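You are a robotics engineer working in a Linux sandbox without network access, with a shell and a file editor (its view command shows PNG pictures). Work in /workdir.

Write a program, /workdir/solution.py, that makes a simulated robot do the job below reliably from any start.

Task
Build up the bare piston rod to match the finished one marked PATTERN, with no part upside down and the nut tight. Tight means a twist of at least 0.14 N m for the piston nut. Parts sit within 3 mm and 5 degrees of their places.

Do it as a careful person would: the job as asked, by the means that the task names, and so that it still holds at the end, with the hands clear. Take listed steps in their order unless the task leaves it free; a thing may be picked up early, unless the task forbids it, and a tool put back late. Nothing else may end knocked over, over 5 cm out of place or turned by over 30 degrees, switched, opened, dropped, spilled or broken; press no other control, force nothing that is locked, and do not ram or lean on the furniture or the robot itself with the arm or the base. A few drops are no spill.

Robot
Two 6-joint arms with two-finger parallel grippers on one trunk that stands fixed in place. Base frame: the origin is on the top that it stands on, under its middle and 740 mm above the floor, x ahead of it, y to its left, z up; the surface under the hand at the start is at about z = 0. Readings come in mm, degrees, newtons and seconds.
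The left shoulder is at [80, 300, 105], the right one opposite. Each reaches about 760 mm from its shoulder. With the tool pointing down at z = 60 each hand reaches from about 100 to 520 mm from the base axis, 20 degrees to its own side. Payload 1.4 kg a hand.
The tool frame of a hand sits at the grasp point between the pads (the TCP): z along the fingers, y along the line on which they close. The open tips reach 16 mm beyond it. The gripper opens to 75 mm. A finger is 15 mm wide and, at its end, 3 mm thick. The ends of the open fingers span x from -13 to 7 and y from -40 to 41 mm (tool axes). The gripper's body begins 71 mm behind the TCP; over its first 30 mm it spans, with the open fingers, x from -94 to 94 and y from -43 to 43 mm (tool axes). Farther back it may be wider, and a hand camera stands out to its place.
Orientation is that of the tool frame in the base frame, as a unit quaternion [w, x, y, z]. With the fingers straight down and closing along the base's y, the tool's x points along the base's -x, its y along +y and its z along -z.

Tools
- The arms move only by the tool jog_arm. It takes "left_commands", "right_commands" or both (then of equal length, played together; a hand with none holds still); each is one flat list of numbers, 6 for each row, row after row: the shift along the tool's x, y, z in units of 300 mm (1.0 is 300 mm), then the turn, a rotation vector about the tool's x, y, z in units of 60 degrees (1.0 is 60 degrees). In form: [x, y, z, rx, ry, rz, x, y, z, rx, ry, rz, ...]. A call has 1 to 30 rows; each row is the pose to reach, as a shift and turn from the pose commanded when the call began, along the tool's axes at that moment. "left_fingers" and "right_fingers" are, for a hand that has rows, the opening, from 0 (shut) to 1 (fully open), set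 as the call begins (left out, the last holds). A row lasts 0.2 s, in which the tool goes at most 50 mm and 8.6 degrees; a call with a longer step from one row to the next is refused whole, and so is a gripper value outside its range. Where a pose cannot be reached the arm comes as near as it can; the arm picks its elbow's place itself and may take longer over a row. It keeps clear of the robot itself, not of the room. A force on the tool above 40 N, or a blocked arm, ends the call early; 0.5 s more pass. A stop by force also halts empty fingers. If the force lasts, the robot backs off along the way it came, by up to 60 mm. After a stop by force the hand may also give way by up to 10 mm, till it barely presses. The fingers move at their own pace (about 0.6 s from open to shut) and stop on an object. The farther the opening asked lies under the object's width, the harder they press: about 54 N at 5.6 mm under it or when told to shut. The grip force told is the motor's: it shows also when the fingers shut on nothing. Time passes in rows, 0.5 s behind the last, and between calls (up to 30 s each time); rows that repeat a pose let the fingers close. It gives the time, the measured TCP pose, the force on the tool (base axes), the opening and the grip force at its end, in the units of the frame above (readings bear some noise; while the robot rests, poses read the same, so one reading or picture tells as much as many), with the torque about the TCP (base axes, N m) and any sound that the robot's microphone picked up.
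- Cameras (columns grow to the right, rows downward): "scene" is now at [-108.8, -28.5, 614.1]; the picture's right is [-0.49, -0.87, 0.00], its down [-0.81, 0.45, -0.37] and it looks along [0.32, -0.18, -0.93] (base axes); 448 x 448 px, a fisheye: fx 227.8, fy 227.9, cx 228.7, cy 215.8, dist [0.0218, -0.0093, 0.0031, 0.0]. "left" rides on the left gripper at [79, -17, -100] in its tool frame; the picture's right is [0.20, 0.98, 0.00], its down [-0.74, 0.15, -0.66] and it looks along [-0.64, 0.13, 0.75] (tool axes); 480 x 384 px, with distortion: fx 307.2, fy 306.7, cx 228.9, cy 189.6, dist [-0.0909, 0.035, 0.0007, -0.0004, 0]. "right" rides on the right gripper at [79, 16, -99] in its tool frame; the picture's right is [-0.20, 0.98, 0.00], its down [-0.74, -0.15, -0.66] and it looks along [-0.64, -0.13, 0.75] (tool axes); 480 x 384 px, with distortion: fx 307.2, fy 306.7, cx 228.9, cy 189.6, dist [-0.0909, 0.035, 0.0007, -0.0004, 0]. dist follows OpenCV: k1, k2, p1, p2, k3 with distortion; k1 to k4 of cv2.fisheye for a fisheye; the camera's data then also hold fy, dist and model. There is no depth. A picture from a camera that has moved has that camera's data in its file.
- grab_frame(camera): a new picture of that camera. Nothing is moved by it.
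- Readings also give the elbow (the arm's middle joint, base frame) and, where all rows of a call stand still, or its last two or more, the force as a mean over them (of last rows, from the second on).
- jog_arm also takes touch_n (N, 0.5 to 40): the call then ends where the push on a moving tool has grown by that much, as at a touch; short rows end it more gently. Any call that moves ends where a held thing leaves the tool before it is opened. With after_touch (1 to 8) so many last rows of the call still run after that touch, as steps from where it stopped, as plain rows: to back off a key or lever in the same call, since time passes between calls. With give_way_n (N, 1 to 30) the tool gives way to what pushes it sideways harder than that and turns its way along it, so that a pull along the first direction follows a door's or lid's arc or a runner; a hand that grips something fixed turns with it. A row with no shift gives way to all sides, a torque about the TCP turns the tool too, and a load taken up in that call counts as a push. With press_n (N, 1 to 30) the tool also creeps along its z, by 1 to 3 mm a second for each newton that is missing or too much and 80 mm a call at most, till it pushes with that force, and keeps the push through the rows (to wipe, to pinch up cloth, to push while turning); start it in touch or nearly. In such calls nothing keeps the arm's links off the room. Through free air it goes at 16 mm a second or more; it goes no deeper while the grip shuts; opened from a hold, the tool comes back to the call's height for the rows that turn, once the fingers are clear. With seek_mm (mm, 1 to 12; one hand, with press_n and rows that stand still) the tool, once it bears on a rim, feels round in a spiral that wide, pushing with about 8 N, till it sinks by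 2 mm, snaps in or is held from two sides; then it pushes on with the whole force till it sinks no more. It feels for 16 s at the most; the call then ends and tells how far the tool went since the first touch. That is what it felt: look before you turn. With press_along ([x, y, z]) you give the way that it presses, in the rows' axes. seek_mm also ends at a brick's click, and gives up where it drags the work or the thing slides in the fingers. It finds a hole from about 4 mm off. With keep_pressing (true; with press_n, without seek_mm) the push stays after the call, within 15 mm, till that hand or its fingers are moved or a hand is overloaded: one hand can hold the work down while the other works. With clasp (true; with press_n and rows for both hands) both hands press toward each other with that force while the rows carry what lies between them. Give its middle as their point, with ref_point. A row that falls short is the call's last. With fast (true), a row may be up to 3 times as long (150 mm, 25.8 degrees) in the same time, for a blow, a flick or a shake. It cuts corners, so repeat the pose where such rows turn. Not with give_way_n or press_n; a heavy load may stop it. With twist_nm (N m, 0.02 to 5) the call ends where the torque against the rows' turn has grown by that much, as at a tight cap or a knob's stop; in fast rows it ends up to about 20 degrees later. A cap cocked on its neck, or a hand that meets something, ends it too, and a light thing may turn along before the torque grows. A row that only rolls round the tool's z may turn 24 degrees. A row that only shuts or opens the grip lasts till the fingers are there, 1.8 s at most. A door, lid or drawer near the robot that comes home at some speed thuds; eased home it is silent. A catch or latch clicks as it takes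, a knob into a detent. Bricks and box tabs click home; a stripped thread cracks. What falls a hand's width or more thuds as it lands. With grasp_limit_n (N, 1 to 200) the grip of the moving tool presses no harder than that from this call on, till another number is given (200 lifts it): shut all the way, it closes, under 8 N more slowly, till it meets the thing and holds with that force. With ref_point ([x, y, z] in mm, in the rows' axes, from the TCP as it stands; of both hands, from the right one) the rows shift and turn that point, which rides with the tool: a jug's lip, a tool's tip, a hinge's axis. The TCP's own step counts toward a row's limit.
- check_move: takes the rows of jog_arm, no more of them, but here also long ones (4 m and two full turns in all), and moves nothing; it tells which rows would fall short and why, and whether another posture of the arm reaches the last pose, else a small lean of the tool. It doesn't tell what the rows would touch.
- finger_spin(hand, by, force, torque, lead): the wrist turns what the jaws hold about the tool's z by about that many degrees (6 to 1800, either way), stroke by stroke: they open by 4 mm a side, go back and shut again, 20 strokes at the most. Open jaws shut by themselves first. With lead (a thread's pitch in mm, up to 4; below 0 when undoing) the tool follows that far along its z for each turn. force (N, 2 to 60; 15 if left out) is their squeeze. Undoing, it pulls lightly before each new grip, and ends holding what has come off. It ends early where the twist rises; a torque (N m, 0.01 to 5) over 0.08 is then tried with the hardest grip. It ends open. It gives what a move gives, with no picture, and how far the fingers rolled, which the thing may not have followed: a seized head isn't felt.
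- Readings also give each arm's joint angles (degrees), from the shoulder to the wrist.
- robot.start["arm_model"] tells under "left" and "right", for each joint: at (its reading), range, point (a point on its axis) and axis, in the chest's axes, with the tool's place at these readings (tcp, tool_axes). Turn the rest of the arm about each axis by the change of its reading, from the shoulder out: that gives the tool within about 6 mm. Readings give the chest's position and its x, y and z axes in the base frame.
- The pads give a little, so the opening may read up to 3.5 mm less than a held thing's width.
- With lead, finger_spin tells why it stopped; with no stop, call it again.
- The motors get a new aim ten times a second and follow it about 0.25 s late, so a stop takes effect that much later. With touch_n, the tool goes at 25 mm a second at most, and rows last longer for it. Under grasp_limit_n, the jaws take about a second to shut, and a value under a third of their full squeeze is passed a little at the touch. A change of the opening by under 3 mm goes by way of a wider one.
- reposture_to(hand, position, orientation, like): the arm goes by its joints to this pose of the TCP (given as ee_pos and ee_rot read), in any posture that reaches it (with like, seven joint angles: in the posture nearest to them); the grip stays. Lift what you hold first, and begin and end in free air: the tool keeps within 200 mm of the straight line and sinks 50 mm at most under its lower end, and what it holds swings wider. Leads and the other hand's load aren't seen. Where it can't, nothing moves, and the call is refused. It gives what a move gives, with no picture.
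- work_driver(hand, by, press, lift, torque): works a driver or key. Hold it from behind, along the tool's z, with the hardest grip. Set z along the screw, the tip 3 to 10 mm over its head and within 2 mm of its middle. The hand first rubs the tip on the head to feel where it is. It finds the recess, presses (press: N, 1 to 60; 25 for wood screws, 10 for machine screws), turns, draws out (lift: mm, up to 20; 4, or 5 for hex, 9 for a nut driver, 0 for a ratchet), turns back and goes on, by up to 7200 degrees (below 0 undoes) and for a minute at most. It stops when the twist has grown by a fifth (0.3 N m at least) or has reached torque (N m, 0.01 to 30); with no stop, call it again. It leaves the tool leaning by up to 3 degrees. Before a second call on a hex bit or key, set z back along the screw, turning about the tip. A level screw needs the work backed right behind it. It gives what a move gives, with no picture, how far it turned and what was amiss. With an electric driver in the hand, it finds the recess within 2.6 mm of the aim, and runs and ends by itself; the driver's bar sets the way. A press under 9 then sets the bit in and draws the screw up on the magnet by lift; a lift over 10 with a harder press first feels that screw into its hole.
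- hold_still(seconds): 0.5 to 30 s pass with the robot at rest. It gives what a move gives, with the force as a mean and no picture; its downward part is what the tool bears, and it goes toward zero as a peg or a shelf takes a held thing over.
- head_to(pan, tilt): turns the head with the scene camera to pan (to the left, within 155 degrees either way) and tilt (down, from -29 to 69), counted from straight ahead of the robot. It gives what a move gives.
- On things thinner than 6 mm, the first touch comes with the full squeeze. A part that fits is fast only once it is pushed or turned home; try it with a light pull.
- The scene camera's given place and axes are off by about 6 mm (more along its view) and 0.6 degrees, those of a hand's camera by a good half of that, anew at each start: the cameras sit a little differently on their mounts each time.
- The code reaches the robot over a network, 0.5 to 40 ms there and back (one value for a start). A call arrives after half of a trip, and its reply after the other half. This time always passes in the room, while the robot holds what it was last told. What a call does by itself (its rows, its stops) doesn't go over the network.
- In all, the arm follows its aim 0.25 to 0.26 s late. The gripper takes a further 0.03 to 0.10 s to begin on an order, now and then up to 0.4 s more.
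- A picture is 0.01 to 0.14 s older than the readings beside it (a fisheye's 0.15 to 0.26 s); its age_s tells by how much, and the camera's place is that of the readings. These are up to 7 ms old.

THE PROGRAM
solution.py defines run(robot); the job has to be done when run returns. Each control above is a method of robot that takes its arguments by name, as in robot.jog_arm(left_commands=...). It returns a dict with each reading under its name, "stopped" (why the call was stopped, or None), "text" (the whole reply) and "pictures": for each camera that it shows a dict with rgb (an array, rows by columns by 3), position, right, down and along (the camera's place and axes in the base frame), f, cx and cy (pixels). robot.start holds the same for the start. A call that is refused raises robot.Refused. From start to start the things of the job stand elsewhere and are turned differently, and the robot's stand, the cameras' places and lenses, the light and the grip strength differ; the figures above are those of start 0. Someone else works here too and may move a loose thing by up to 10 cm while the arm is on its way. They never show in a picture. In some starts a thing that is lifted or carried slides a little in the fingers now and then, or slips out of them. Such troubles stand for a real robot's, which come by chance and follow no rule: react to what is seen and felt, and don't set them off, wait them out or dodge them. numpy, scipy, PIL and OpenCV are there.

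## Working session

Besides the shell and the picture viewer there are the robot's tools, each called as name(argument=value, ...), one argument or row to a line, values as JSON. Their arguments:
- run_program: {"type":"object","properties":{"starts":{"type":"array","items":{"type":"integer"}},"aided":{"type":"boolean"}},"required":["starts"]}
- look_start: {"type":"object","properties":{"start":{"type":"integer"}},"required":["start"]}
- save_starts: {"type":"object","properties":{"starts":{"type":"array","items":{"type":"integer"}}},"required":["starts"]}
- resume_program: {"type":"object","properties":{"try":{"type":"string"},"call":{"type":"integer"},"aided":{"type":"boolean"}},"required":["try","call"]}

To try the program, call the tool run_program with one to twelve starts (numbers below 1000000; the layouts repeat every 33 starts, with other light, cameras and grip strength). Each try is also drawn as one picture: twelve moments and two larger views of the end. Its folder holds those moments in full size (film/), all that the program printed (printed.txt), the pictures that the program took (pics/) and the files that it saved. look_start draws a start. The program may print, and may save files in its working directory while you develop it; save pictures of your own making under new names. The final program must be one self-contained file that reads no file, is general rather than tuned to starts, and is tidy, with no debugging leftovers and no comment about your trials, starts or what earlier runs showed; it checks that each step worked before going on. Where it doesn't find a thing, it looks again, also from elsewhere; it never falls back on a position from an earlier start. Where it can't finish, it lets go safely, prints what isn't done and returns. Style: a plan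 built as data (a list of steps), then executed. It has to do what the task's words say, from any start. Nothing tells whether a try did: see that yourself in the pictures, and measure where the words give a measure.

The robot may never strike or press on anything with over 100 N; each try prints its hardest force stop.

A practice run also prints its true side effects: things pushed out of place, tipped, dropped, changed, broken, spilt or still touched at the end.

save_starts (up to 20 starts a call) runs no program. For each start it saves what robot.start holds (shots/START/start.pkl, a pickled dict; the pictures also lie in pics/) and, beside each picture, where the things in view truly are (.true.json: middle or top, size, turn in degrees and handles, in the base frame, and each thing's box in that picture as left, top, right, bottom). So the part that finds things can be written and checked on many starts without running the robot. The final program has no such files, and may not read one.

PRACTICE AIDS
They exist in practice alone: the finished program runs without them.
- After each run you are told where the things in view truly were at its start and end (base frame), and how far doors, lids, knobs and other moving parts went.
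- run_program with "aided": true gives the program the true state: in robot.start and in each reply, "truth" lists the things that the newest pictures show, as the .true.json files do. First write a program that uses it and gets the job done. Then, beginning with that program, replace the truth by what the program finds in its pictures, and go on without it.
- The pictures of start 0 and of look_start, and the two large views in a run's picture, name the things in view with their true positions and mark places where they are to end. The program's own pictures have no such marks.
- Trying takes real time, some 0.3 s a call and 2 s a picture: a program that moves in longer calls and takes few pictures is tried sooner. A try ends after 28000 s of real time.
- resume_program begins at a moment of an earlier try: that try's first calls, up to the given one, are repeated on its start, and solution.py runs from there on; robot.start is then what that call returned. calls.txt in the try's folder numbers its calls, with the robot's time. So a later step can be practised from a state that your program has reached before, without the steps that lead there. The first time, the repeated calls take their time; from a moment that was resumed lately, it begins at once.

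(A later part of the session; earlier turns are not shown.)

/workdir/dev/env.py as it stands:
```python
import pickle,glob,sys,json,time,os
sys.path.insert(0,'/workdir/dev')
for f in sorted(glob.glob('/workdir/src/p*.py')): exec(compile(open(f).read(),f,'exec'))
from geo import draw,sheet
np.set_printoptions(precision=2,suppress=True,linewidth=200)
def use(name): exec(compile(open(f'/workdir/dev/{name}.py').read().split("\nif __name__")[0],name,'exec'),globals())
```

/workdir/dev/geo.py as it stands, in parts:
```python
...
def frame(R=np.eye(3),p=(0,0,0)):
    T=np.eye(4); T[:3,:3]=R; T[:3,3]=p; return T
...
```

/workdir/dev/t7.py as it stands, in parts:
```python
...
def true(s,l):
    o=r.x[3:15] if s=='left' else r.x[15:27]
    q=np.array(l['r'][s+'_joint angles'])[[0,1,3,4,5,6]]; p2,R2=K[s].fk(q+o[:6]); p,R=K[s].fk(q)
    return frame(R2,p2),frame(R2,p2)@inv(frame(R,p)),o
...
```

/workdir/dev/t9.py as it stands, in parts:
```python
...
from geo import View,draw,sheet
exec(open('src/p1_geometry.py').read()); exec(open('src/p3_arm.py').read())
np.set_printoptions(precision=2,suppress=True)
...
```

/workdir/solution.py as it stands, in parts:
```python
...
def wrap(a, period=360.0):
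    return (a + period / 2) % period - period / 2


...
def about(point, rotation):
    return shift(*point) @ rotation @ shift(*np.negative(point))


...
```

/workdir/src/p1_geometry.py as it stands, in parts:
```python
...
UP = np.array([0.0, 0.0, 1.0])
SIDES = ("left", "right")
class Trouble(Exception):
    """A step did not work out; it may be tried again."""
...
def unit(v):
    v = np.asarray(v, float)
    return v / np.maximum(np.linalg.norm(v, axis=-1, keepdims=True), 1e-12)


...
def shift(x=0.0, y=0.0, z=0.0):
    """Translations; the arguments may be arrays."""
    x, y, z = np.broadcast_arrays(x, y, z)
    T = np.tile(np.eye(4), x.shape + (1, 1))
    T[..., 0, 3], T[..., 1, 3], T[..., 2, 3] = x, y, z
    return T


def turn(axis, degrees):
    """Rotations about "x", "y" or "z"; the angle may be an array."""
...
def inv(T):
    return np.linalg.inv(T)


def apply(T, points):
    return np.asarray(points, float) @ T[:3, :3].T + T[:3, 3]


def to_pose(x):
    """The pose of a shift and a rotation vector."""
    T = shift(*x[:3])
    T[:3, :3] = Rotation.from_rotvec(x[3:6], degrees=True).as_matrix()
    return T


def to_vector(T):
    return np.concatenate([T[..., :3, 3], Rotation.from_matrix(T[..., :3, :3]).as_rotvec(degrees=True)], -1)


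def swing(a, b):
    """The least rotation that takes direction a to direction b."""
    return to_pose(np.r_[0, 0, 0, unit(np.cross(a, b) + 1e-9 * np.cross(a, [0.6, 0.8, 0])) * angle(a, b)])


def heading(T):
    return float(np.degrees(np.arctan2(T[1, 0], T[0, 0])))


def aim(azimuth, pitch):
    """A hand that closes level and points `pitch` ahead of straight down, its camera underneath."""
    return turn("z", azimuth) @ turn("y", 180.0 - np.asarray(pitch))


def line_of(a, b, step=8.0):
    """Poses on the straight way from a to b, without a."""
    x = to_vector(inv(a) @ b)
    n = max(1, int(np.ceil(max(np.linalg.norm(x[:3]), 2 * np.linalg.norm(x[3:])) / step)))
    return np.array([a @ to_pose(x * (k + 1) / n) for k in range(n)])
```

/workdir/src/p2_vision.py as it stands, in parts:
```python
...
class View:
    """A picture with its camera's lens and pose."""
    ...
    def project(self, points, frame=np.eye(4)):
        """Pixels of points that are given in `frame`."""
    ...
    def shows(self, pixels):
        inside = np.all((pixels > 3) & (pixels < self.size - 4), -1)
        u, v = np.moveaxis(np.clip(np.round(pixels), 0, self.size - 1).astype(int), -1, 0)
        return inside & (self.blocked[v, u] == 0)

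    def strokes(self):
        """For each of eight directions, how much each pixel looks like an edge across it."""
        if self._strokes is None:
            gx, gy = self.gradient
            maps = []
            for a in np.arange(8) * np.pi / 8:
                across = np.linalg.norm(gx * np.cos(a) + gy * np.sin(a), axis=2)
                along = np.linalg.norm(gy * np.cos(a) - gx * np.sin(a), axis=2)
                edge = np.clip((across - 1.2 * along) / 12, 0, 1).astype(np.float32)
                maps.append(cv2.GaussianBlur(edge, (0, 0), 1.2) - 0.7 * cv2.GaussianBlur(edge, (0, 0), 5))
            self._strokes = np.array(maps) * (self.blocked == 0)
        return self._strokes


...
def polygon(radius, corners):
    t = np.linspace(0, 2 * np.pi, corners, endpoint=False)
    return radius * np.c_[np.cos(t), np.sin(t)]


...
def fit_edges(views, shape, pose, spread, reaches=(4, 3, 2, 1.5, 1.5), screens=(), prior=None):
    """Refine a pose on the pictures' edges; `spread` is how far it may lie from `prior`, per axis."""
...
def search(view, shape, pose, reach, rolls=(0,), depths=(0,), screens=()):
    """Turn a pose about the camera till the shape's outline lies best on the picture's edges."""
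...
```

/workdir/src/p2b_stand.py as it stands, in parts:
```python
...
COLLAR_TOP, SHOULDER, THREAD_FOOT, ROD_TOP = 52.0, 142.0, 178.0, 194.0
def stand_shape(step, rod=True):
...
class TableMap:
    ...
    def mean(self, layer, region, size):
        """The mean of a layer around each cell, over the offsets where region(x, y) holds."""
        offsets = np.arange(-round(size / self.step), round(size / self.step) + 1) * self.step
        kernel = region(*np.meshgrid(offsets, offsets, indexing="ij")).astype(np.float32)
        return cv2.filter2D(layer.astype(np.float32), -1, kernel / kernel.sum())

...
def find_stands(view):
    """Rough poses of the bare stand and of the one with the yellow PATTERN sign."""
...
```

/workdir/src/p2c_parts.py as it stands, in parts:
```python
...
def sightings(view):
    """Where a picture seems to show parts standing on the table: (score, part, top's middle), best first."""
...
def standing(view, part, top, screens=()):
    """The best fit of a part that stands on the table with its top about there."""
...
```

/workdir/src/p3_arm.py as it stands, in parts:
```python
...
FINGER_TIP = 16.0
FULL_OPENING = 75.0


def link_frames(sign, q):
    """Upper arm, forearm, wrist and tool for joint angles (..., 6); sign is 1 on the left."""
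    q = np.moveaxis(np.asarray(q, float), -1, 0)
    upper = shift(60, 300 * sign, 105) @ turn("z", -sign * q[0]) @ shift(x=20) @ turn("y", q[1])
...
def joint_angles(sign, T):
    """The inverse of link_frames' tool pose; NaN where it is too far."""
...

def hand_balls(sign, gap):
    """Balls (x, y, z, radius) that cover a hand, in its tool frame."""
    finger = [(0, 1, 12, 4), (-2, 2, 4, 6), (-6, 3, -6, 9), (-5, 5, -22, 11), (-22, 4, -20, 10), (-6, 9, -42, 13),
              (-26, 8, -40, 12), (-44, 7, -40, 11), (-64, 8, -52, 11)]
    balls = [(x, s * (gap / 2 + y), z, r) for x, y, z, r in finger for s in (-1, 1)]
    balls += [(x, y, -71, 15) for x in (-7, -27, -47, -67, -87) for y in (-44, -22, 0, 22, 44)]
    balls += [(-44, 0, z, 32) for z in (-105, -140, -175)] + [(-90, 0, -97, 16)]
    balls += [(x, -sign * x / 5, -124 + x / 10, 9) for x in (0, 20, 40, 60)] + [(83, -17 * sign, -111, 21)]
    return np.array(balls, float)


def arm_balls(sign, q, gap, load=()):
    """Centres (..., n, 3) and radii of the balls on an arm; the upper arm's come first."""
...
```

```bash
cd /workdir && python - <<'EOF'
s=open('src/p2_vision.py').read()
s=s.replace('''    def strokes(self):''','''    def cover(self, corners, frame, margin):
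        """Leave out the pixels behind a convex body."""
        hull = cv2.convexHull(np.round(self.project(corners, frame)).astype(np.int32))
        cv2.polylines(cv2.fillConvexPoly(self.blocked, hull, 1), [hull], True, 1, 2 * margin + 1)

    def cover_balls(self, centres, radii):
        for centre, radius in zip(apply(inv(self.pose), centres), radii):
            if centre[2] > 0.45 * np.linalg.norm(centre) > 0.5 * radius:
                self.cover(np.c_[polygon(radius, 12), np.zeros(12)], self.pose @ shift(*centre) @ swing(UP, centre), 0)

    def strokes(self):''')
open('src/p2_vision.py','w').write(s)

s=open('src/p3_arm.py').read()
s=s.replace('''FULL_OPENING = 75.0
''','''FULL_OPENING = 75.0
FINGER_HULL = np.array([(1, 0, 18), (-6, 0, 18), (1, 3, 18), (-6, 3, 18), (5, 25, -52), (7, 25, -64), (7, 0, -60),
                        (-95, 0, -70), (-95, 15, -70)], float)
RACK_HULL = np.array(list(itertools.product((-100, 9), (-65, 65), (-70, -85))), float)
SOFTNESS = np.array([0, 0.02, 0.02, 0.2, 0.42, 1.07])
''')
s=s.replace('''def hand_balls(''','''def sag(sign, q):
    """The degrees by which the hand's weight bends each joint."""
    heights = (link_frames(sign, q[..., None, :] + np.eye(7, 6))[3] @ [-26, -2 * sign, -94, 1])[..., 2]
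    return SOFTNESS * (heights[..., 6:] - heights[..., :6])


def hand_balls(''')
s=s.replace('''    balls += [(x, y, -71, 15) for''','''    balls += [(x, y, -77, 14) for''')
open('src/p3_arm.py','w').write(s)
EOF
cat > src/p4_motion.py <<'EOF'
# ------------------------------------------------------------ room and motion

MM_PER_DEGREE = np.array([6.5, 6.5, 5.0, 4.0, 3.0, 2.0])
TRANSIT_MARGIN = 28.0


def block(pose, x=0.0, half=(0, 0), radius=0.0, z=(0, 0)):
    """An upright obstacle: a rectangle, `x` ahead of `pose`, widened by `radius`."""
    return [*apply(pose, [x, 0, 0])[:2], np.radians(heading(pose)), *half, radius, *z]


def distances(blocks, centres, radii):
    """From each ball (..., n) to each block (last axis)."""
    x, y, yaw, hx, hy, radius, z0, z1 = np.transpose(blocks)
    dx, dy, z = centres[..., :1] - x, centres[..., 1:2] - y, centres[..., 2:]
    u, v = np.abs(dx * np.cos(yaw) + dy * np.sin(yaw)) - hx, np.abs(dy * np.cos(yaw) - dx * np.sin(yaw)) - hy
    flat = np.hypot(u.clip(0), v.clip(0)) + np.maximum(u, v).clip(None, 0) - radius
    high = np.maximum(z0 - z, z - z1)
    return np.hypot(flat.clip(0), high.clip(0)) + np.maximum(flat, high).clip(None, 0) - radii[:, None]


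def ball_gap(centres, radii, others, other_radii):
    apart = np.sqrt(np.maximum((centres ** 2).sum(-1)[..., None] + (others ** 2).sum(-1)[..., None, :]
                               - 2 * centres @ np.swapaxes(others, -1, -2), 0))
    return (apart - radii[:, None] - other_radii).min((-1, -2))


class Room:
    """What is known of the table: the two stands, the loose parts and those on the rod."""

    def __init__(self, stand, pattern):
        self.stand, self.pattern = stand, pattern
        self.loose = {}
        self.seated = []

    def blocks(self, without=()):
        """The obstacles; "clutter" is the layer over the table in which an unseen part may lie."""
        stand, pattern, post = self.stand, self.pattern, np.eye(4)
        found = [block(stand, half=(40, 50), z=(0, 10)), block(stand, half=(24, 20), z=(0, 44)),
                 block(pattern, -6, (46, 52), z=(0, 36)), block(pattern, radius=27, z=(0, 90)),
                 block(pattern, radius=23, z=(0, 169)), block(pattern, radius=13, z=(0, 197)),
                 block(pattern, 455, (300, 900), z=(0, 80)), block(pattern, 540, (300, 900), z=(0, 260)),
                 block(post, radius=26, z=(0, 720)), block(post, half=(30, 30), z=(0, 45)), block(post, radius=50, z=(0, 14))]
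        for y in (300, -300):
            found += [block(shift(60, y), half=(36, 100), z=(0, 20)), block(shift(60, y), radius=46, z=(0, 135))]
        if "table" not in without:
            found.append(block(post, half=(2000, 2000), z=(-500, 0 if "clutter" in without else 36)))
        if "rod" not in without:
            found += [block(stand, radius=10, z=(0, SHOULDER)), block(stand, radius=7, z=(0, ROD_TOP))]
            found += [block(stand, radius=p.radius, z=(p.seat - p.height / 2, p.seat + p.height / 2)) for p in self.seated]
        return np.array(found + [p.block(pose) for p, pose in self.loose.items() if p not in without])

    def in_sight(self, eyes, target, without=()):
        """Whether each of these places has a free line to the target."""
        line = eyes[:, None] + np.linspace(0, 0.88, 30)[:, None] * (target - eyes)[:, None]
        return distances(self.blocks(("table", *without)), line, np.zeros(30)).min((1, 2)) > 12


class Arm:
    """One arm: what its readings truly mean, where it can go, and how it gets there."""

    def __init__(self, rig, side):
        self.rig, self.side = rig, side
        self.sign = 1 if side == "left" else -1
        self.limits = np.delete(rig.robot.start["arm_model"][side]["range"], 2, 0).T
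        self.given_mount = inv(self.read_pose) @ View(rig.robot.start["pictures"][side]).given_pose
        self.mount, self.offsets = self.given_mount, np.zeros(6)
        self.rest = shift(230, self.sign * 420, 250) @ aim(self.sign * 35, 35)
        self.part, self.held = None, np.eye(4)

    def reading(self, name):
        return self.rig.state[f"{self.side}_{name}"]

    @property
    def other(self):
        return self.rig.arms[SIDES[1 - SIDES.index(self.side)]]

    @property
    def gap(self):
        return self.reading("finger_gap")

    @property
    def read_pose(self):
        T = shift(*self.reading("ee_pos"))
        T[:3, :3] = Rotation.from_quat(np.roll(self.reading("ee_rot"), -1)).as_matrix()
        return T

    @property
    def read_joints(self):
        return np.delete(self.reading("joint angles"), 2)

    @property
    def joints(self):
        return self.read_joints + self.offsets + sag(self.sign, self.read_joints)

    @property
    def pose(self):
        return self.tool_at(self.joints) @ inv(self.tool_at(self.read_joints)) @ self.read_pose

    @property
    def load(self):
        """The held part's balls in the tool frame."""
        if self.part is None:
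            return ()
        balls = self.part.balls()
        return np.c_[apply(self.held, balls[:, :3]), balls[:, 3]]

    def tool_at(self, q):
        return link_frames(self.sign, q)[3]

    def joints_for(self, poses):
        return joint_angles(self.sign, poses)

    def slack(self, q):
        """Degrees left before the nearest joint stop; negative where the pose is out of reach."""
        q = q - self.offsets
        return np.nan_to_num(np.minimum(q - self.limits[0], self.limits[1] - q), nan=-90).min(-1)

    def clearance(self, q, gap=None, without=(), loaded=True, other=None):
        """The least distance between this arm, at joint angles (n, 6), and anything else."""
        centres, radii = arm_balls(self.sign, np.nan_to_num(q), self.gap if gap is None else gap, self.load if loaded else ())
        least = distances(self.rig.room.blocks(without), centres[:, 5:], radii[5:]).min((1, 2))
        least = np.minimum(least, ball_gap(centres[:, 12:], radii[12:], centres[:, :4], radii[:4]) + 5)
        if "other arm" not in without:
            arm = self.other
            balls = arm_balls(arm.sign, arm.joints, arm.gap, arm.load) if other is None else arm_balls(arm.sign, other, 75)
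            least = np.minimum(least, ball_gap(centres, radii, *balls))
        return least

    def comfort(self, ways, gap, without=()):
        """Rates ways (n, steps, 4, 4) by their joint slack and clearance, the other arm resting; negative: no go."""
        q = self.joints_for(ways)
        slack = np.where(np.abs(np.diff(q, axis=1)).max((1, 2), initial=0) < 100, self.slack(q).min(1), -90)
        rating = np.minimum(slack - 1.5, 0)
        free = np.flatnonzero(slack > 1.5)
        if len(free):
            room = self.clearance(q[free].reshape(-1, 6), gap, without, False, self.joints_for_rest_of_other())
            room = room.reshape(len(free), -1).min(1) - 3
            rating[free] = np.where(room > 0, 2 / (1 / np.minimum(slack[free] - 1.5, 15) + 1 / room.clip(1e-6, 20)), room)
        return rating

    def joints_for_rest_of_other(self):
        return self.other.joints_for(self.other.rest)

    def route(self, goal):
        """Joint angles to pass on the way to `goal`: the shortest way that keeps well clear."""
        start, rng = self.joints, self.rig.rng
        floor = min(*self.clearance(np.array([start, goal])), 12.0) - 2
        for count in (130, 260, 400):
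            along = rng.random((4 * count, 1)).clip(0.25, 0.75) * 2 - 0.5
            scatter = rng.normal(size=(4 * count, 6)) * rng.uniform(10, 1.3 * count, (4 * count, 1)) / MM_PER_DEGREE
            nodes = start + along * (goal - start) + scatter
            nodes = nodes[self.slack(nodes) > 3]
            room = self.clearance(nodes)
            nodes = nodes[room > floor + 4][np.argsort(-np.minimum(room[room > floor + 4], TRANSIT_MARGIN), kind="stable")]
            way = self.way_through(np.vstack([start, goal, rng.permutation(nodes[:2 * count])[:count]]), floor)
            if way is not None:
                return way
        raise Trouble(f"the {self.side} arm finds no clear way")

    def way_through(self, nodes, floor):
        """The cheapest way from the first node to the second; legs are tested only when they come in question."""
        lengths = np.linalg.norm((nodes[:, None] - nodes) * MM_PER_DEGREE, axis=2)
        costs, tested, best = lengths + 40, set(), (1e6, None)
        for _ in range(250):
            total, before = dijkstra(costs, indices=0, return_predecessors=True)
            if total[1] * 1.05 > best[0]:
                break
            way = [1]
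            while way[0] != 0:
                way.insert(0, before[way[0]])
            for i, j in set(zip(way, way[1:])) - tested:
                room = self.clearance(np.linspace(nodes[i], nodes[j], 3 + int(lengths[i, j] / 14)))
                pinch = np.mean((1 - room / TRANSIT_MARGIN).clip(0) ** 2)
                costs[i, j] = costs[j, i] = costs[i, j] + 12 * pinch * lengths[i, j] + 1e7 * (room.min() < floor)
                tested |= {(i, j), (j, i)}
            best = min(best, (costs[way[:-1], way[1:]].sum(), nodes[way[1:]]), key=lambda option: option[0])
        return best[1]

    def jog(self, poses, fingers=None, **options):
        """Run through true poses, one for each row; gives the reason if the robot stopped early."""
        q = self.joints_for(np.asarray(poses))
        if np.isnan(q).any():
            raise Trouble(f"the {self.side} hand cannot reach that far")
        read = self.tool_at(q - self.offsets - sag(self.sign, q - self.offsets))
        for first in range(0, len(read), 30):
            rows = to_vector(inv(self.read_pose) @ read[first:first + 30]) / [300, 300, 300, 60, 60, 60]
            if self.send(rows, fingers, **options):
                break
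        return self.rig.state["stopped"]

    def send(self, rows, fingers=None, **options):
        options[f"{self.side}_commands"] = np.ravel(rows).tolist()
        if fingers is not None:
            options[f"{self.side}_fingers"] = float(np.clip(fingers / FULL_OPENING, 0, 1))
        return self.rig.call("jog_arm", **options)["stopped"]

    def glide(self, pose, step=8.0):
        """Go to a pose in a straight line."""
        stopped = self.jog(line_of(self.pose, pose, step))
        if stopped:
            raise Trouble(f"the {self.side} arm was stopped: {stopped}")

    def settle(self, pose, within=0.8, tries=5):
        """Go to a pose and take out what the soft joints leave over."""
        for _ in range(tries):
            self.glide(pose)
            miss = to_vector(inv(pose) @ self.pose)
            if max(np.linalg.norm(miss[:3]), np.linalg.norm(miss[3:])) < within:
                break

    def travel(self, pose, fingers=None):
        """Go to a pose by a clear way."""
        goal = self.joints_for(pose)
        if self.slack(goal) < 0:
            raise Trouble(f"the {self.side} hand cannot reach that pose")
        if fingers is not None and abs(fingers - self.gap) > 3:
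            self.set_fingers(fingers)
        pace = 42.0 if self.part is None else 30.0
        way, here = [], self.joints
        for there in self.route(goal):
            fine = self.tool_at(np.linspace(here, there, 21))
            steps = to_vector(inv(fine[:-1]) @ fine[1:])
            size = 20 * max(np.linalg.norm(steps[:, :3], axis=1).max() / pace, np.linalg.norm(steps[:, 3:], axis=1).max() / 7)
            speeds = np.ones(int(size) + 2)
            speeds[[0, -1]] = 0.5
            way += [here + (there - here) * share for share in np.cumsum(speeds) / speeds.sum()]
            here = there
        stopped = self.jog(self.tool_at(np.array(way)))
        if stopped:
            raise Trouble(f"the {self.side} arm was stopped on its way: {stopped}")

    def park(self):
        if np.abs(to_vector(inv(self.rest) @ self.pose)).max() > 20:
            self.travel(self.rest)

    def set_fingers(self, opening, **options):
        self.send(np.zeros((1, 6)), opening, **options)

    def look(self, margin=7):
        view = View(self.rig.picture(self.side), self.pose @ self.mount)
        for body in [FINGER_HULL * [1, s, 1] + [0, s * self.gap / 2, 0] for s in (-1, 1)] + [RACK_HULL]:
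            view.cover(body, self.pose, margin)
        return view

    def viewpoints(self, target, distance, lowest, without=()):
        """Poses, with their joint angles, from which the camera sees the target from `lowest` degrees or higher."""
        rng, n = self.rig.rng, 3000
        poses = aim(rng.uniform(-180, 180, n), rng.uniform(-45, 60, n)) @ turn("z", rng.uniform(-25, 25, n))
        cameras = poses @ self.mount
        sight = unit(cameras[:, :3, 2] - 0.25 * cameras[:, :3, 1])
        eyes = target - sight * rng.uniform(*distance, (n, 1))
        poses[:, :3, 3] = eyes - cameras[:, :3, 3]
        q = self.joints_for(poses)
        good = np.flatnonzero((self.slack(q) > 5) & (sight[:, 2] < -np.sin(np.radians(lowest))))[:400]
        if len(good):
            good = good[(self.clearance(q[good], FULL_OPENING, other=self.joints_for_rest_of_other()) > 35)
                        & self.rig.room.in_sight(eyes[good], target, without)]
        return poses[good], q[good]


class Rig:
    """The robot with its latest readings."""

    def __init__(self, robot):
        self.robot, self.state = robot, robot.start
        self.arms = {side: Arm(self, side) for side in SIDES}
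        self.rng = np.random.default_rng(0)
        self.room = None

    def call(self, control, **arguments):
        try:
            self.state = getattr(self.robot, control)(**arguments)
        except self.robot.Refused as refusal:
            raise Trouble(f"the robot refused a move: {refusal}") from refusal
        return self.state

    def picture(self, camera):
        return self.robot.grab_frame(camera=camera)["pictures"][camera]


EOF
cat > src/p5_survey.py <<'EOF'
# ---------------------------------------------------- calibration and searching

STAND = stand_shape(3)


class Calibration:
    """The stand's place and each arm's joint offsets and camera mount that best explain all sights of the stand."""
    SPREAD = np.r_[20, 20, 3, np.tile([1.5, 0.7, 0.7, 2, 2, 3, 3, 3, 3, 0.4, 0.4, 0.4], 2)]
    FLOOR = np.diag(np.array([0.5, 0.5, 0.5, 0.1, 0.1, 0.1]) ** 2)

    def __init__(self, rig):
        self.rig, self.rough = rig, rig.room.stand
        self.values = np.zeros(len(self.SPREAD))
        self.sights = {arm: [] for arm in rig.arms.values()}

    def unpack(self, values):
        stand = self.rough @ shift(*values[:2]) @ turn("z", values[2])
        return stand, [(arm, own[:6], arm.given_mount @ to_pose(own[6:]))
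                       for arm, own in zip(self.sights, values[3:].reshape(2, 12))]

    def misfit(self, values):
        stand, arms = self.unpack(values)
        terms = [values / self.SPREAD]
        for arm, offsets, mount in arms:
            if self.sights[arm]:
                q, rounding, seen, weight = map(np.array, zip(*self.sights[arm]))
                off = to_vector(inv(arm.tool_at(q + offsets) @ rounding @ mount @ seen) @ stand)
                terms.append((weight @ off[..., None]).ravel())
        return np.concatenate(terms)

    def add(self, arm, view, fit):
        self.sights[arm].append((arm.joints - arm.offsets, inv(arm.tool_at(arm.read_joints)) @ arm.read_pose,
                                 inv(view.pose) @ fit.pose, np.linalg.cholesky(inv(fit.covariance + self.FLOOR)).T))
        self.values = least_squares(self.misfit, self.values, loss="soft_l1", f_scale=3).x
        self.rig.room.stand, arms = self.unpack(self.values)
        for arm, offsets, mount in arms:
            arm.offsets, arm.mount = offsets, mount


def look_over_table(rig, pan=0.0):
    if abs(rig.state["head pan, tilt"][0] - pan) + abs(rig.state["head pan, tilt"][1] - 62) > 2:
        rig.call("head_to", pan=pan, tilt=62)
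    return View(rig.picture("scene"))


def find_the_stands(rig):
    for pan in (0, -30, 30):
        view = look_over_table(rig, pan)
        try:
            stand, pattern = find_stands(view)
        except Trouble:
            continue
        stand = fit_edges([view], stand_shape(4), stand, (10, 10, 0.1, 0.1, 0.1, 6), (2, 1.5, 1.5)).pose
        rig.room = Room(shift(*stand[:2, 3]) @ turn("z", heading(stand)), pattern)
        rig.calibration = Calibration(rig)
        return
    raise Trouble("the rod and the PATTERN are not both in view")


def calibrate(rig, arm, count=7):
    """Look at the stand from postures that differ as much as they can."""
    arm.other.park()
    sights = rig.calibration.sights[arm]
    poses, joints = arm.viewpoints(rig.room.stand[:3, 3] + 70 * UP, (200, 300), 25, ("rod",))
    apart = 1000 - np.linalg.norm(joints - arm.joints, axis=1)
    for _ in range(min(2 * count, len(poses))):
        choice = apart.argmax()
        apart = np.minimum(apart, np.linalg.norm((joints - joints[choice]) * [1, 1, 1, 1, 1, 0.5], axis=1))
        arm.travel(poses[choice], FULL_OPENING)
        view = arm.look(14 if len(sights) < 3 else 8)
        start = search(view, STAND, rig.room.stand, 55, (-6, -3, 0, 3, 6), (-15, 0, 15))
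        fit = fit_edges([view], STAND, start, (30, 30, 30, 8, 8, 8), (5, 4, 3, 2, 1.5, 1.5))
        if fit.quality > 0.55:
            rig.calibration.add(arm, view, fit)
        if len(sights) >= count:
            return
    raise Trouble(f"the {arm.side} camera does not see the stand well")


def notice(rig, view):
    """Note the loose parts that a hand's picture shows clearly, and forget those that have gone."""
    room, eye, found = rig.room, view.pose[:3, 3], {}

    def near(point):
        return np.linalg.norm(eye - point) < 340 and unit(eye - point)[2] > 0.6

    for score, part, top in sightings(view):
        if score > 0.6 and near(top) and part not in found and part not in room.seated:
            fit = standing(view, part, top)
            if score * fit.quality > 0.36 and fit.seen > 0.6:
                found[part] = fit.pose
    for part, pose in list(room.loose.items()):
        around = apply(shift(*pose[:3, 3]), np.c_[polygon(part.radius + 8, 8), np.zeros(8)])
        if (part not in found and near(pose[:3, 3]) and view.shows(view.project(around)).all()
                and room.in_sight(eye[None], pose[:3, 3], (part,))[0]):
            del room.loose[part]
    room.loose.update(found)
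    return found


def look_at(rig, point):
    """Bring a hand's camera over a point of the table, with the arm that has the shorter way."""
    options = []
    for arm in rig.arms.values():
        if arm.part is None:
            poses, joints = arm.viewpoints(np.r_[point[:2], 15], (200, 260), 50, PARTS)
            steep = -(poses @ arm.mount)[:, 2, 2]
            cost = np.linalg.norm((joints - arm.joints) * MM_PER_DEGREE, axis=1) - 900 * steep - arm.sign * point[1]
            options += [(cost.min(), arm, poses[cost.argmin()])] if len(poses) else []
    if options:
        _, arm, pose = min(options, key=lambda option: option[0])
        arm.other.park()
        arm.travel(pose, FULL_OPENING)
        notice(rig, arm.look())


def hints(rig, missing):
    """Places where the head's camera shows something like a missing part, the likeliest first."""
    for arm in rig.arms.values():
        arm.park()
    view, room = look_over_table(rig), rig.room
    for arm in rig.arms.values():
        centres, radii = arm_balls(arm.sign, arm.joints, arm.gap)
        view.cover_balls(centres, 0.7 * radii)
    places = []
    for score, part, top in sorted(sightings(view), key=lambda s: -s[0] - 0.15 * (s[1] in missing)):
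        free = distances(room.blocks(("table", *PARTS)), top[None], np.zeros(1)).min() > 0
        known = places + [pose[:3, 3] for pose in room.loose.values()]
        if score > 0.5 and free and all(np.linalg.norm((top - place)[:2]) > 30 for place in known):
            places.append(top)
    return places[:len(missing) + 3]


def find_parts(rig, wanted=PARTS):
    """Look, first where the head's camera hints and then all over the table, till these parts are found."""
    room = rig.room

    def missing():
        return [part for part in wanted if part not in room.loose and part not in room.seated]

    if not missing():
        return
    sweep = [(x, side * y) for side in (1, -1) for y in (470, 290, 100) for x in (20, 170, 330, 480)]
    for place in hints(rig, missing()) + sweep:
        if all(np.linalg.norm(pose[:2, 3] - place[:2]) > 25 for pose in room.loose.values()):
            look_at(rig, place)
        if not missing():
            return
    raise Trouble("not found: " + ", ".join(part.name for part in missing()))


EOF
cat > dev/fake.py <<'EOF'
exec(open('/workdir/dev/env.py').read())
N={'cylinder gland':GLAND,'stop tube':TUBE,'banded piston':PISTON,'cushion ring':RING,'piston nut':NUT}
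STANDS=pickle.load(open('/workdir/dev/stands.pkl','rb'))
class FR: pass
def fake(k):
    r=FR(); r.start=pickle.load(open(f'/workdir/shots/{k}/start.pkl','rb')); rig=Rig(r); rig.room=Room(*STANDS[k])
    for f in glob.glob(f'/workdir/shots/{k}/pics/*.true.json'):
        for t in json.load(open(f)).get('things',[]):
            p=N[t['name']]; rig.room.loose[p]=shift(*t['centre'])@turn('z',t['yaw']+30)@turn('x',t['tilt'])
    return rig
EOF
cat > dev/t27.py <<'EOF'
exec(open('/workdir/dev/fake.py').read())
PINCH={GLAND:(9,2),TUBE:(4,2),PISTON:(4,2),RING:(2.5,10),NUT:(3,7)}
def grip(part,az,pitch): return shift(z=PINCH[part][0])@aim(az,pitch)@shift(x=2,z=-PINCH[part][1])
az=np.arange(0,360,6.); t=time.time(); tot={}
for k in range(33):
    rig=fake(k); room=rig.room; s=f'{k:2d}'
    for part in PARTS[1:]:
        if part not in room.loose: s+=' |'+' '*19; continue
        room.seated=list(PARTS[:PARTS.index(part)]); res=[]
        for pitches in((-20,-25,-30,-35,-40),(20,30,40,50)):
            best=(-99,'',0)
            for arm in rig.arms.values():
                for p in pitches:
                    z=np.linspace(part.seat,ROD_TOP+part.height/2+12,3)
                    G=grip(part,az,p); ways=shift(room.stand[0,3],room.stand[1,3],z)@G[:,None]
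                    a=arm.comfort(ways,part.width+8,('rod','clutter')).max()
                    G=room.loose[part]@(grip(part,np.arange(30,390,60.),p) if part.flats else G)
                    ways=np.stack([G,G@shift(z=-25),G@shift(z=-55),shift(z=70)@G],1)
                    b=arm.comfort(ways,part.width+18,('table',part)).max()
                    best=max(best,(min(a,b),arm.side[0],p))
            res.append(best)
        tot.setdefault(part.name,[]).append([r[0] for r in res])
        s+=' |'+' '.join(f'{b[0]:4.0f}{b[1]}{b[2]:4d}' for b in res)
    print(s)
print(time.time()-t,{n:((np.array(v)>1.5).mean(0),(np.array(v).max(1)>1.5).mean().round(2)) for n,v in tot.items()})
EOF
python dev/t27.py
```

```text
 0 |                    |                    |                    |                   
 1 |  12l -35   17r  50 |  14l -40   17l  50 |  15l -40   17r  50 |  13r -40   17r  50
 2 |  13r -40   17r  50 |   8r -30   17r  50 |  12l -40   17r  50 |   9r -40   17r  50
 3 |  13r -40   17r  50 |  13r -40   17r  50 |  15l -40   17l  50 |                   
 4 |  14r -40   17r  50 |  15r -40   17r  50 |   9r -30   17l  30 |  13l -40   17r  40
 5 |  12r -40   17r  40 |                    |  13l -40   17r  50 |                   
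 6 |                    |                    |                    |                   
 7 |  13l -40   17r  50 |  14l -40   17r  50 |  13l -40   17r  50 |   9l -30   17r  50
 8 |  13r -40   17r  50 |   8l -40   14r  30 |  10r -40   17r  50 |  14r -40   17r  50
 9 |  15l -40   17r  50 |   5r -35   17r  50 |  15l -40   17l  50 |  13r -40   17r  50
10 |  14r -40   17r  50 |  15l -40   17r  50 |  15l -40   17r  50 |  14r -40   17r  50
11 |  14r -40   17r  50 |   8r -25   17r  40 |  15r -40   17r  50 |  15r -40   17r  50
12 |  14l -40   17r  50 |  14l -40   17l  50 |  14l -40   17r  50 |                   
13 |  14r -40   17r  50 |   8r -30   13r  30 |  10r -30   17r  50 |  11r -35   17r  50
14 |  15r -40   17r  50 |  14l -40   17r  50 |  15r -40   17r  50 |                   
15 |  13r -40   17r  50 |  14r -40   17r  50 |   7l -40   17l  50 |  14r -40   17r  50
16 |                    |                    |                    |                   
17 |                    |                    |                    |                   
18 |  10r -40   17r  50 |   9r -40   17r  50 |  12r -40   17l  50 |                   
19 |  13r -40   17r  50 |  14r -40   17r  50 |   6r -30   17r  50 |                   
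20 |  14r -40   17r  50 |  10l -30   17r  50 |  11r -30   17r  50 |  14r -40   17r  50
21 |  11r -35   17l  50 |  14r -40   17r  50 |                    |  12r -40   15r  30
22 |                    |                    |                    |                   
23 |   7l -25   17l  40 |  15l -40   17r  40 |  14r -40   17r  50 |  13r -40   17r  50
24 |  13r -40   17r  50 |  14l -40   17r  50 |   9r -30   14l  40 |  14l -40   16l  30
25 |  14r -40   17r  50 |  11r -35   17r  50 |  15l -40   17r  50 |  14r -40   17r  40
26 |  13l -40   17r  50 |  15l -40   17l  50 |  15l -40   17r  50 |  13r -40   17r  50
27 |   3r -25   16l  40 |  15r -40   17r  50 |  13r -40   17r  50 |  12r -35   17r  40
28 |  13l -40   17r  50 |  10l -35   17r  50 |  13l -40   17l  30 |   0l -20   17l  30
29 |  11l -35   16l  40 |  14r -40   17r  50 |  14r -40   17r  50 |  14r -40   17r  50
30 |  15r -40   17r  50 |  15r -40   17r  30 |  14l -40   17l  50 |  -1l -20   16l  40
31 |   9l -30   17r  30 |  15r -40   17r  50 |   1l -20   14r  50 |  15r -40   17r  50
32 |   8r -40   17r  40 |   8r -40   17r  50 |   7l -40   17r  50 |   7r -40   17r  50
17.31146478652954 {'stop tube': (array([1., 1.]), np.float64(1.0)), 'piston': (array([1., 1.]), np.float64(1.0)), 'cushion ring': (array([0.96, 1.  ]), np.float64(1.0)), 'nut': (array([0.91, 1.  ]), np.float64(1.0))}
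```

```bash
cd /workdir && cat > src/p6_skills.py <<'EOF'
# ------------------------------------------------------------- handling parts

LIFT = 70.0
AZIMUTHS = np.arange(0.0, 360.0, 6.0)
PINCH = {GLAND: (10, 3), TUBE: (4, 2), PISTON: (4, 2), RING: (2.5, 10), NUT: (3, 7)}


def grip_on(part, azimuth, pitch, pinch=None):
    """The tool's pose in the part's frame; `pinch` is how far over its middle and how far along the fingers."""
    height, depth = pinch or PINCH[part]
    return shift(z=height) @ aim(azimuth, pitch) @ shift(x=2, z=-depth)


def upright(pose):
    return shift(*pose[:3, 3]) @ turn("z", heading(pose))


def hover_height(part):
    return ROD_TOP + 12 + part.height / 2


def rod_ways(arm, part, grip):
    """For each turn about the rod, the tool's poses from over the rod down to the part's seat, and their rating."""
    heights = np.linspace(hover_height(part), part.seat, 4)
    ways = arm.rig.room.stand @ shift(z=heights) @ turn("z", AZIMUTHS)[:, None] @ grip
    return ways, arm.comfort(ways, part.width + 10, ("rod", "clutter", part))


def choose_grasp(rig, part, pitches, pinch=None, for_rod=True):
    """The best arm and tool pose for taking a part from the table, with their rating."""
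    options = []
    for arm, pitch in itertools.product(rig.arms.values(), pitches):
        azimuths = np.arange(30.0, 360.0, 60.0) if part.flats else AZIMUTHS
        goals = upright(rig.room.loose[part]) @ grip_on(part, azimuths, pitch, pinch)
        rating = arm.comfort(shift(z=[0, 30, LIFT]) @ goals[:, None], opening_for(part), ("table", part))
        later = rod_ways(arm, part, grip_on(part, 0, pitch))[1].max() if for_rod else rating.max()
        options.append((min(rating.max(), later) + 0.05 * (rating.max() + later), arm, goals[rating.argmax()]))
    return max(options, key=lambda option: option[0])


def opening_for(part):
    return min(2 * part.radius + 18, FULL_OPENING)


def close_on(arm, part, pose, width):
    """Shut the fingers on a part that lies at this pose."""
    held = inv(arm.pose) @ pose
    arm.set_fingers(0)
    if not width - 5 < arm.gap < width + 3.5:
        raise Trouble(f"the fingers missed the {part.name}")
    axis = held[:3, 2]
    arm.part, arm.held = part, shift(y=-held[1, 3]) @ about(held[:3, 3], swing(axis, axis * [1, 0, 1])) @ held


def pick_up(rig, part, arm, goal, width):
    """Take a part from the table; it is looked at once more from right above."""
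    room = rig.room
    arm.other.park()
    grip = inv(upright(room.loose[part])) @ goal
    arm.travel(shift(z=LIFT) @ goal, FULL_OPENING)
    if part not in notice(rig, arm.look()) or np.linalg.norm(room.loose[part][:2, 3] - goal[:2, 3]) > 25:
        raise Trouble(f"the {part.name} has been moved")
    place = upright(room.loose[part])
    twist = wrap(heading(place @ grip @ inv(goal)), 60) if part.flats else 0
    goal = place @ turn("z", twist - heading(place @ grip @ inv(goal))) @ grip
    way = shift(z=[0, 30]) @ goal
    if arm.clearance(arm.joints_for(way), opening_for(part), ("table", part)).min() < 1:
        raise Trouble(f"something lies too near the {part.name}")
    arm.set_fingers(opening_for(part))
    arm.settle(shift(z=part.height / 2 + 6) @ goal, 1.5)
    arm.settle(goal)
    fit = fit_edges([arm.look()], part.shape, room.loose[part], (3, 3, 2, 0.5, 0.5, 5), (6, 4, 3, 2, 1.5))
    debug("at grasp", part.name, round(fit.quality, 2), to_vector(inv(room.loose[part]) @ fit.pose), to_vector(inv(goal) @ arm.pose), arm.reading("force"))
    close_on(arm, part, fit.pose if fit.quality > 0.4 else room.loose[part], width)
    del room.loose[part]
    arm.glide(shift(z=LIFT) @ goal, 6)
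    measure_held(arm, arm.look())


def measure_held(arm, view):
    """Fit the held part in a picture of its own hand's camera."""
    part = arm.part
    spread = (2, 2, 2, 1.5, 1.5, 8 if part.flats else 0.01)
    fit = fit_edges([view], part.shape, arm.pose @ arm.held, spread, (6, 4, 3, 2, 1.5, 1.5))
    held = inv(arm.pose) @ fit.pose
    debug("in hand", part.name, round(fit.quality, 2), round(fit.seen, 2), to_vector(held @ inv(arm.held) @ shift(*arm.held[:3, 3])) - np.r_[arm.held[:3, 3], 0, 0, 0], held[:3, 3], held[:3, 2], arm.gap)
    if fit.quality > 0.3:
        arm.held = held
    return fit


def let_go(arm, opening):
    arm.set_fingers(opening)
    arm.part = None


def choose_handover(giver, taker):
    """Where the giver holds the gland out, and the taker's grip on it, fingers crossed."""
    rng, n, best = giver.rig.rng, 6000, (0, None, None)
    places = shift(rng.uniform(130, 430, n), rng.uniform(-220, 220, n), rng.uniform(110, 330, n))
    glands = places @ turn("z", rng.uniform(-180, 180, n)) @ turn("y", rng.uniform(40, 140, n)) @ turn("z", rng.uniform(-180, 180, n))
    giving = glands[:, None] @ inv(giver.held) @ shift(z=[0, -45])
    reached = giver.slack(giver.joints_for(giving)).min(1) > 8
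    glands, giving = glands[reached], giving[reached]
    for cross in (90, -90):
        grip = grip_on(GLAND, heading(inv(giver.held)[:, [1]]) - 90 + cross, -50)
        taking = glands[:, None] @ shift(z=[0, 45]) @ grip
        for i in np.flatnonzero(taker.slack(taker.joints_for(taking)).min(1) > 8)[:150]:
            ways = [(giver, giver.joints_for(giving[i])), (taker, taker.joints_for(taking[i]))]
            room = min(arm.clearance(q, FULL_OPENING, ("other arm",)).min() for arm, q in ways)
            balls = [arm_balls(arm.sign, q[0], 66) for arm, q in ways]
            apart = ball_gap(balls[0][0][:12], balls[0][1][:12], *balls[1]), ball_gap(balls[1][0][:12], balls[1][1][:12], *balls[0])
            rating = min(min(arm.slack(q).min() for arm, q in ways), 20) + min(room, *apart, 40) - glands[i, 2, 3] / 15
            if min(room, *apart) > 20 and rating > best[0]:
                best = rating, giving[i, 0], grip
    if best[1] is None:
        raise Trouble("the hands find no place to meet")
    debug("handover", best[0], to_vector(best[1] @ giver.held))
    return best[1:]


def hand_over(giver):
    """Pass the gland to the other hand, which takes it by its other end."""
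    taker = giver.other
    offer, grip = choose_handover(giver, taker)
    giver.travel(offer)
    measure_held(giver, giver.look())
    gland = giver.pose @ giver.held
    taker.travel(gland @ shift(z=45) @ grip, FULL_OPENING)
    for back in (14, 0):
        view = taker.look()
        fit = fit_edges([view], GLAND.shape, search(view, GLAND.shape, gland, 25), (5, 5, 5, 1.5, 1.5, 0.01), (5, 4, 3, 2, 1.5))
        debug("taker sees", round(fit.quality, 2), round(fit.seen, 2), to_vector(inv(gland) @ fit.pose))
        if fit.quality < 0.3:
            raise Trouble("the gland is not seen in the other hand")
        gland = fit.pose
        taker.settle(gland @ shift(z=back) @ grip)
        debug("   taker miss", to_vector(inv(gland @ shift(z=back) @ grip) @ taker.pose))
    close_on(taker, GLAND, gland, GLAND.width)
    let_go(giver, FULL_OPENING)
    giver.glide(giver.pose @ shift(z=-45))
    measure_held(taker, taker.look())
    giver.park()
    return taker


def sight_rod(arm, view):
    """The stand's pose as this picture shows it."""
    room = arm.rig.room
    screens = [(arm.part.shape, arm.pose @ arm.held)] + [(p.shape, room.stand @ shift(z=p.seat)) for p in room.seated]
    start = search(view, STAND, room.stand, 12, screens=screens)
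    fit = fit_edges([view], STAND, start, (4, 4, 3, 0.7, 0.7, 1), (4, 3, 2, 1.5, 1.5), screens)
    debug("rod", round(fit.quality, 2), round(fit.seen, 2), to_vector(inv(room.stand @ shift(z=ROD_TOP)) @ fit.pose @ shift(z=ROD_TOP)))
    return fit.pose


def bring_over_rod(arm):
    """Hold the part just over the rod's end; gives its frame there, lowered to the foot of the stand."""
    part, stand = arm.part, arm.rig.room.stand
    arm.other.park()
    ways, rating = rod_ways(arm, part, inv(arm.held))
    if rating.max() <= 0:
        raise Trouble(f"the {part.name} cannot be brought to the rod in this grip")
    over, azimuth = ways[rating.argmax(), 0], AZIMUTHS[rating.argmax()]
    aside = shift(*unit(-over[:3, 2] * [1, 1, 0]) * (part.radius + 14)) @ over
    arm.travel(aside)
    view = arm.look()
    measure_held(arm, view)
    axis = sight_rod(arm, view) @ turn("z", azimuth)
    arm.settle(axis @ shift(z=hover_height(part)) @ inv(arm.held))
    return axis


EOF
cat > dev/harness.py <<'EOF'
import pickle,time,traceback,base64,zlib
np.set_printoptions(precision=1,suppress=True,linewidth=200)
LOG=[]; T0=time.time()
def debug(*a): print(f'[{len(LOG)}]',*[np.round(x,2) if isinstance(x,float) else x for x in a],flush=True)
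_call,_look,_picture=Rig.call,Arm.look,Rig.picture
def _slim(r): return {k:v for k,v in r.items() if k not in('pictures','arm_model')}
def call(self,control,**a):
    try: r=_call(self,control,**a)
    except Trouble: LOG.append(dict(control=control,args=a,r=None)); raise
    LOG.append(dict(control=control,args=a,r=_slim(r))); return r
def picture(self,camera):
    g=self.robot.grab_frame(camera=camera); LOG.append(dict(control='grab',cam=camera,pic=g['pictures'][camera],r=_slim(g))); return g['pictures'][camera]
def look(self,*a):
    v=_look(self,*a); room=self.rig.room
    LOG[-1].update(tool=self.pose,mount=self.mount,gap=self.gap,part=self.part and self.part.name,held=self.held,stand=room.stand,seated=[p.name for p in room.seated],where=sys._getframe(1).f_code.co_name,state=dump(self.rig)); return v
import sys
Rig.call,Arm.look,Rig.picture=call,look,picture
def dump(rig):
    L=lambda T:np.asarray(T).tolist()
    return dict(stand=L(rig.room.stand),pattern=L(rig.room.pattern),loose={p.name:L(T) for p,T in rig.room.loose.items()},seated=[p.name for p in rig.room.seated],
        arms={s:dict(mount=L(a.mount),offsets=L(a.offsets),part=a.part and a.part.name,held=L(a.held)) for s,a in rig.arms.items()})
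def restore(rig,d):
    P={p.name:p for p in PARTS}; P[None]=None
    rig.room=Room(np.array(d['stand']),np.array(d['pattern'])); rig.room.loose={P[n]:np.array(T) for n,T in d['loose'].items()}; rig.room.seated=[P[n] for n in d['seated']]
    for s,a in rig.arms.items():
        e=d['arms'][s]; a.mount,a.offsets,a.part,a.held=np.array(e['mount']),np.array(e['offsets']),P[e['part']],np.array(e['held'])
def guarded(main):
    def run(robot):
        try: main(robot)
        except Exception as e:
            print('CRASH',repr(e)[:200],[(f.name,f.lineno) for f in traceback.extract_tb(e.__traceback__)][-4:])
        finally:
            pickle.dump(LOG,open('log.pkl','wb')); print('calls',len(LOG),'real',round(time.time()-T0))
    return run
EOF
cat > dev/exp1.py <<'EOF'
def where(arm,axis):
    P=inv(axis)@arm.pose@arm.held
    return np.r_[apply(P,[0,0,-arm.part.height/2]),np.degrees(P[:2,2])]
def lower(arm,axis):
    part=arm.part; arm.look(); debug('over',where(arm,axis))
    for attempt in range(4):
        z=where(arm,axis)[2]+part.height/2
        goal=max(part.seat-3,z-40) if part is not NUT else 199
        arm.jog(line_of(arm.pose,axis@shift(z=goal)@inv(arm.held),3),touch_n=7)
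        debug('down to',goal-part.height/2,where(arm,axis),arm.reading('force'),arm.rig.state['stopped'],arm.gap)
        z=where(arm,axis)[2]+part.height/2
        if z<part.seat+1.5 or part is NUT: break
        if z>goal+4:
            arm.send(np.zeros((5,6)),press_n=8,seek_mm=4,press_along=(-arm.pose[2,:3]).tolist())
            debug('seek',where(arm,axis),arm.reading('force'),arm.rig.state['stopped'],arm.rig.state['text'][:260])
            if where(arm,axis)[2]+part.height/2<part.seat+1.5: break
    arm.look()
    let_go(arm,part.width+12); arm.rig.room.seated.append(part)
    back=unit(-arm.pose[:3,2]*[1,1,0])
    arm.glide(shift(*(back*(part.radius+30)+5*UP))@arm.pose); arm.look()
@guarded
def run(robot):
    rig=Rig(robot); find_the_stands(rig)
    for arm in rig.arms.values(): calibrate(rig,arm)
    debug('cal',rig.calibration.values,np.sqrt(np.mean(rig.calibration.misfit(rig.calibration.values)**2)))
    find_parts(rig); debug({p.name:T[:3,3].round() for p,T in rig.room.loose.items()})
    for part in PARTS:
        for attempt in range(3):
            try:
                find_parts(rig,[part])
                if part is GLAND: r,arm,goal=choose_grasp(rig,part,(-15,0,15,30),(11,4),False)
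                else: r,arm,goal=choose_grasp(rig,part,(-20,-25,-30,-35))
                debug(part.name,r,arm.side)
                pick_up(rig,part,arm,goal,54 if part is GLAND else part.width); break
            except Trouble as e:
                debug('trouble',e)
                if arm.gap<10: arm.set_fingers(75); arm.glide(shift(z=60)@arm.pose)
        if part is GLAND: arm=hand_over(arm)
        lower(arm,bring_over_rod(arm))
    for arm in rig.arms.values(): arm.park()
EOF
cat > dev/build.sh <<'EOF'
#!/bin/bash
cd /workdir; cat src/p[1-8]*.py dev/harness.py "$@" > solution.py; python -c "import solution"
EOF
chmod +x dev/build.sh; dev/build.sh dev/exp1.py
cat > dev/t28.py <<'EOF'
exec(open('/workdir/dev/fake.py').read()); debug=print
for k in (1,2,3,4,5,7):
    rig=fake(k); t=time.time(); r,arm,goal=choose_grasp(rig,GLAND,(-15,0,15,30),(11,4),False); arm.part=GLAND; arm.held=inv(goal)@rig.room.loose.pop(GLAND)
    offer,grip=choose_handover(arm,arm.other); g=offer@arm.held; b=arm.other
    print(k,r,arm.side,g[:3,2],ball_gap(*arm_balls(arm.sign,arm.joints_for(offer),54),*arm_balls(b.sign,b.joints_for(g@grip),75)),rod_ways(b,GLAND,grip)[1].max(),time.time()-t)
    t=time.time(); print(len(arm.viewpoints(rig.room.stand[:3,3]+70*UP,(200,300),25,('rod',))[0]),len(arm.route(arm.joints_for(offer))),time.time()-t)
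EOF
python dev/t28.py
```

```text
handover 46.3574520047753 [210.92 -26.14 204.64 -46.99 120.47 -85.39]
1 18.857142857142858 left [ 0.65 -0.69 -0.33] 21.655494064693677 13.745310109499814 0.20957374572753906
101 2 0.39024972915649414
handover 50.58169417681633 [ 196.55  -72.76  141.27  -58.73  119.23 -119.11]
2 18.857142857142858 left [ 0.46 -0.88 -0.11] 21.65549406469333 14.66568750541588 0.23120808601379395
96 2 0.4648284912109375
handover 46.3574520047753 [210.92 -26.14 204.64 -46.99 120.47 -85.39]
3 18.857142857142858 left [ 0.65 -0.69 -0.33] 21.65549406469333 14.548392275572516 0.21789145469665527
99 2 0.41603875160217285
handover 48.33264868224498 [301.26 162.46 162.31 -74.26 110.73 -97.23]
4 18.857142857142858 left [ 0.69 -0.66 -0.28] 21.65549406469333 16.355415561605625 0.23478102684020996
101 1 0.14178752899169922
handover 47.15745827830883 [ 217.94  148.7   192.64 -106.1    99.07  -95.32]
5 18.857142857142858 left [ 0.73 -0.56 -0.39] 21.65549406469333 14.794259523635759 0.2559645175933838
57 1 0.14377498626708984
handover 49.0481514377521 [ 270.31 -163.52  143.     94.88   52.49  -71.78]
7 18.857142857142858 left [-0.35 -0.92 -0.14] 21.655494064693677 9.056825248909393 0.2480151653289795
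106 2 0.44289565086364746
```

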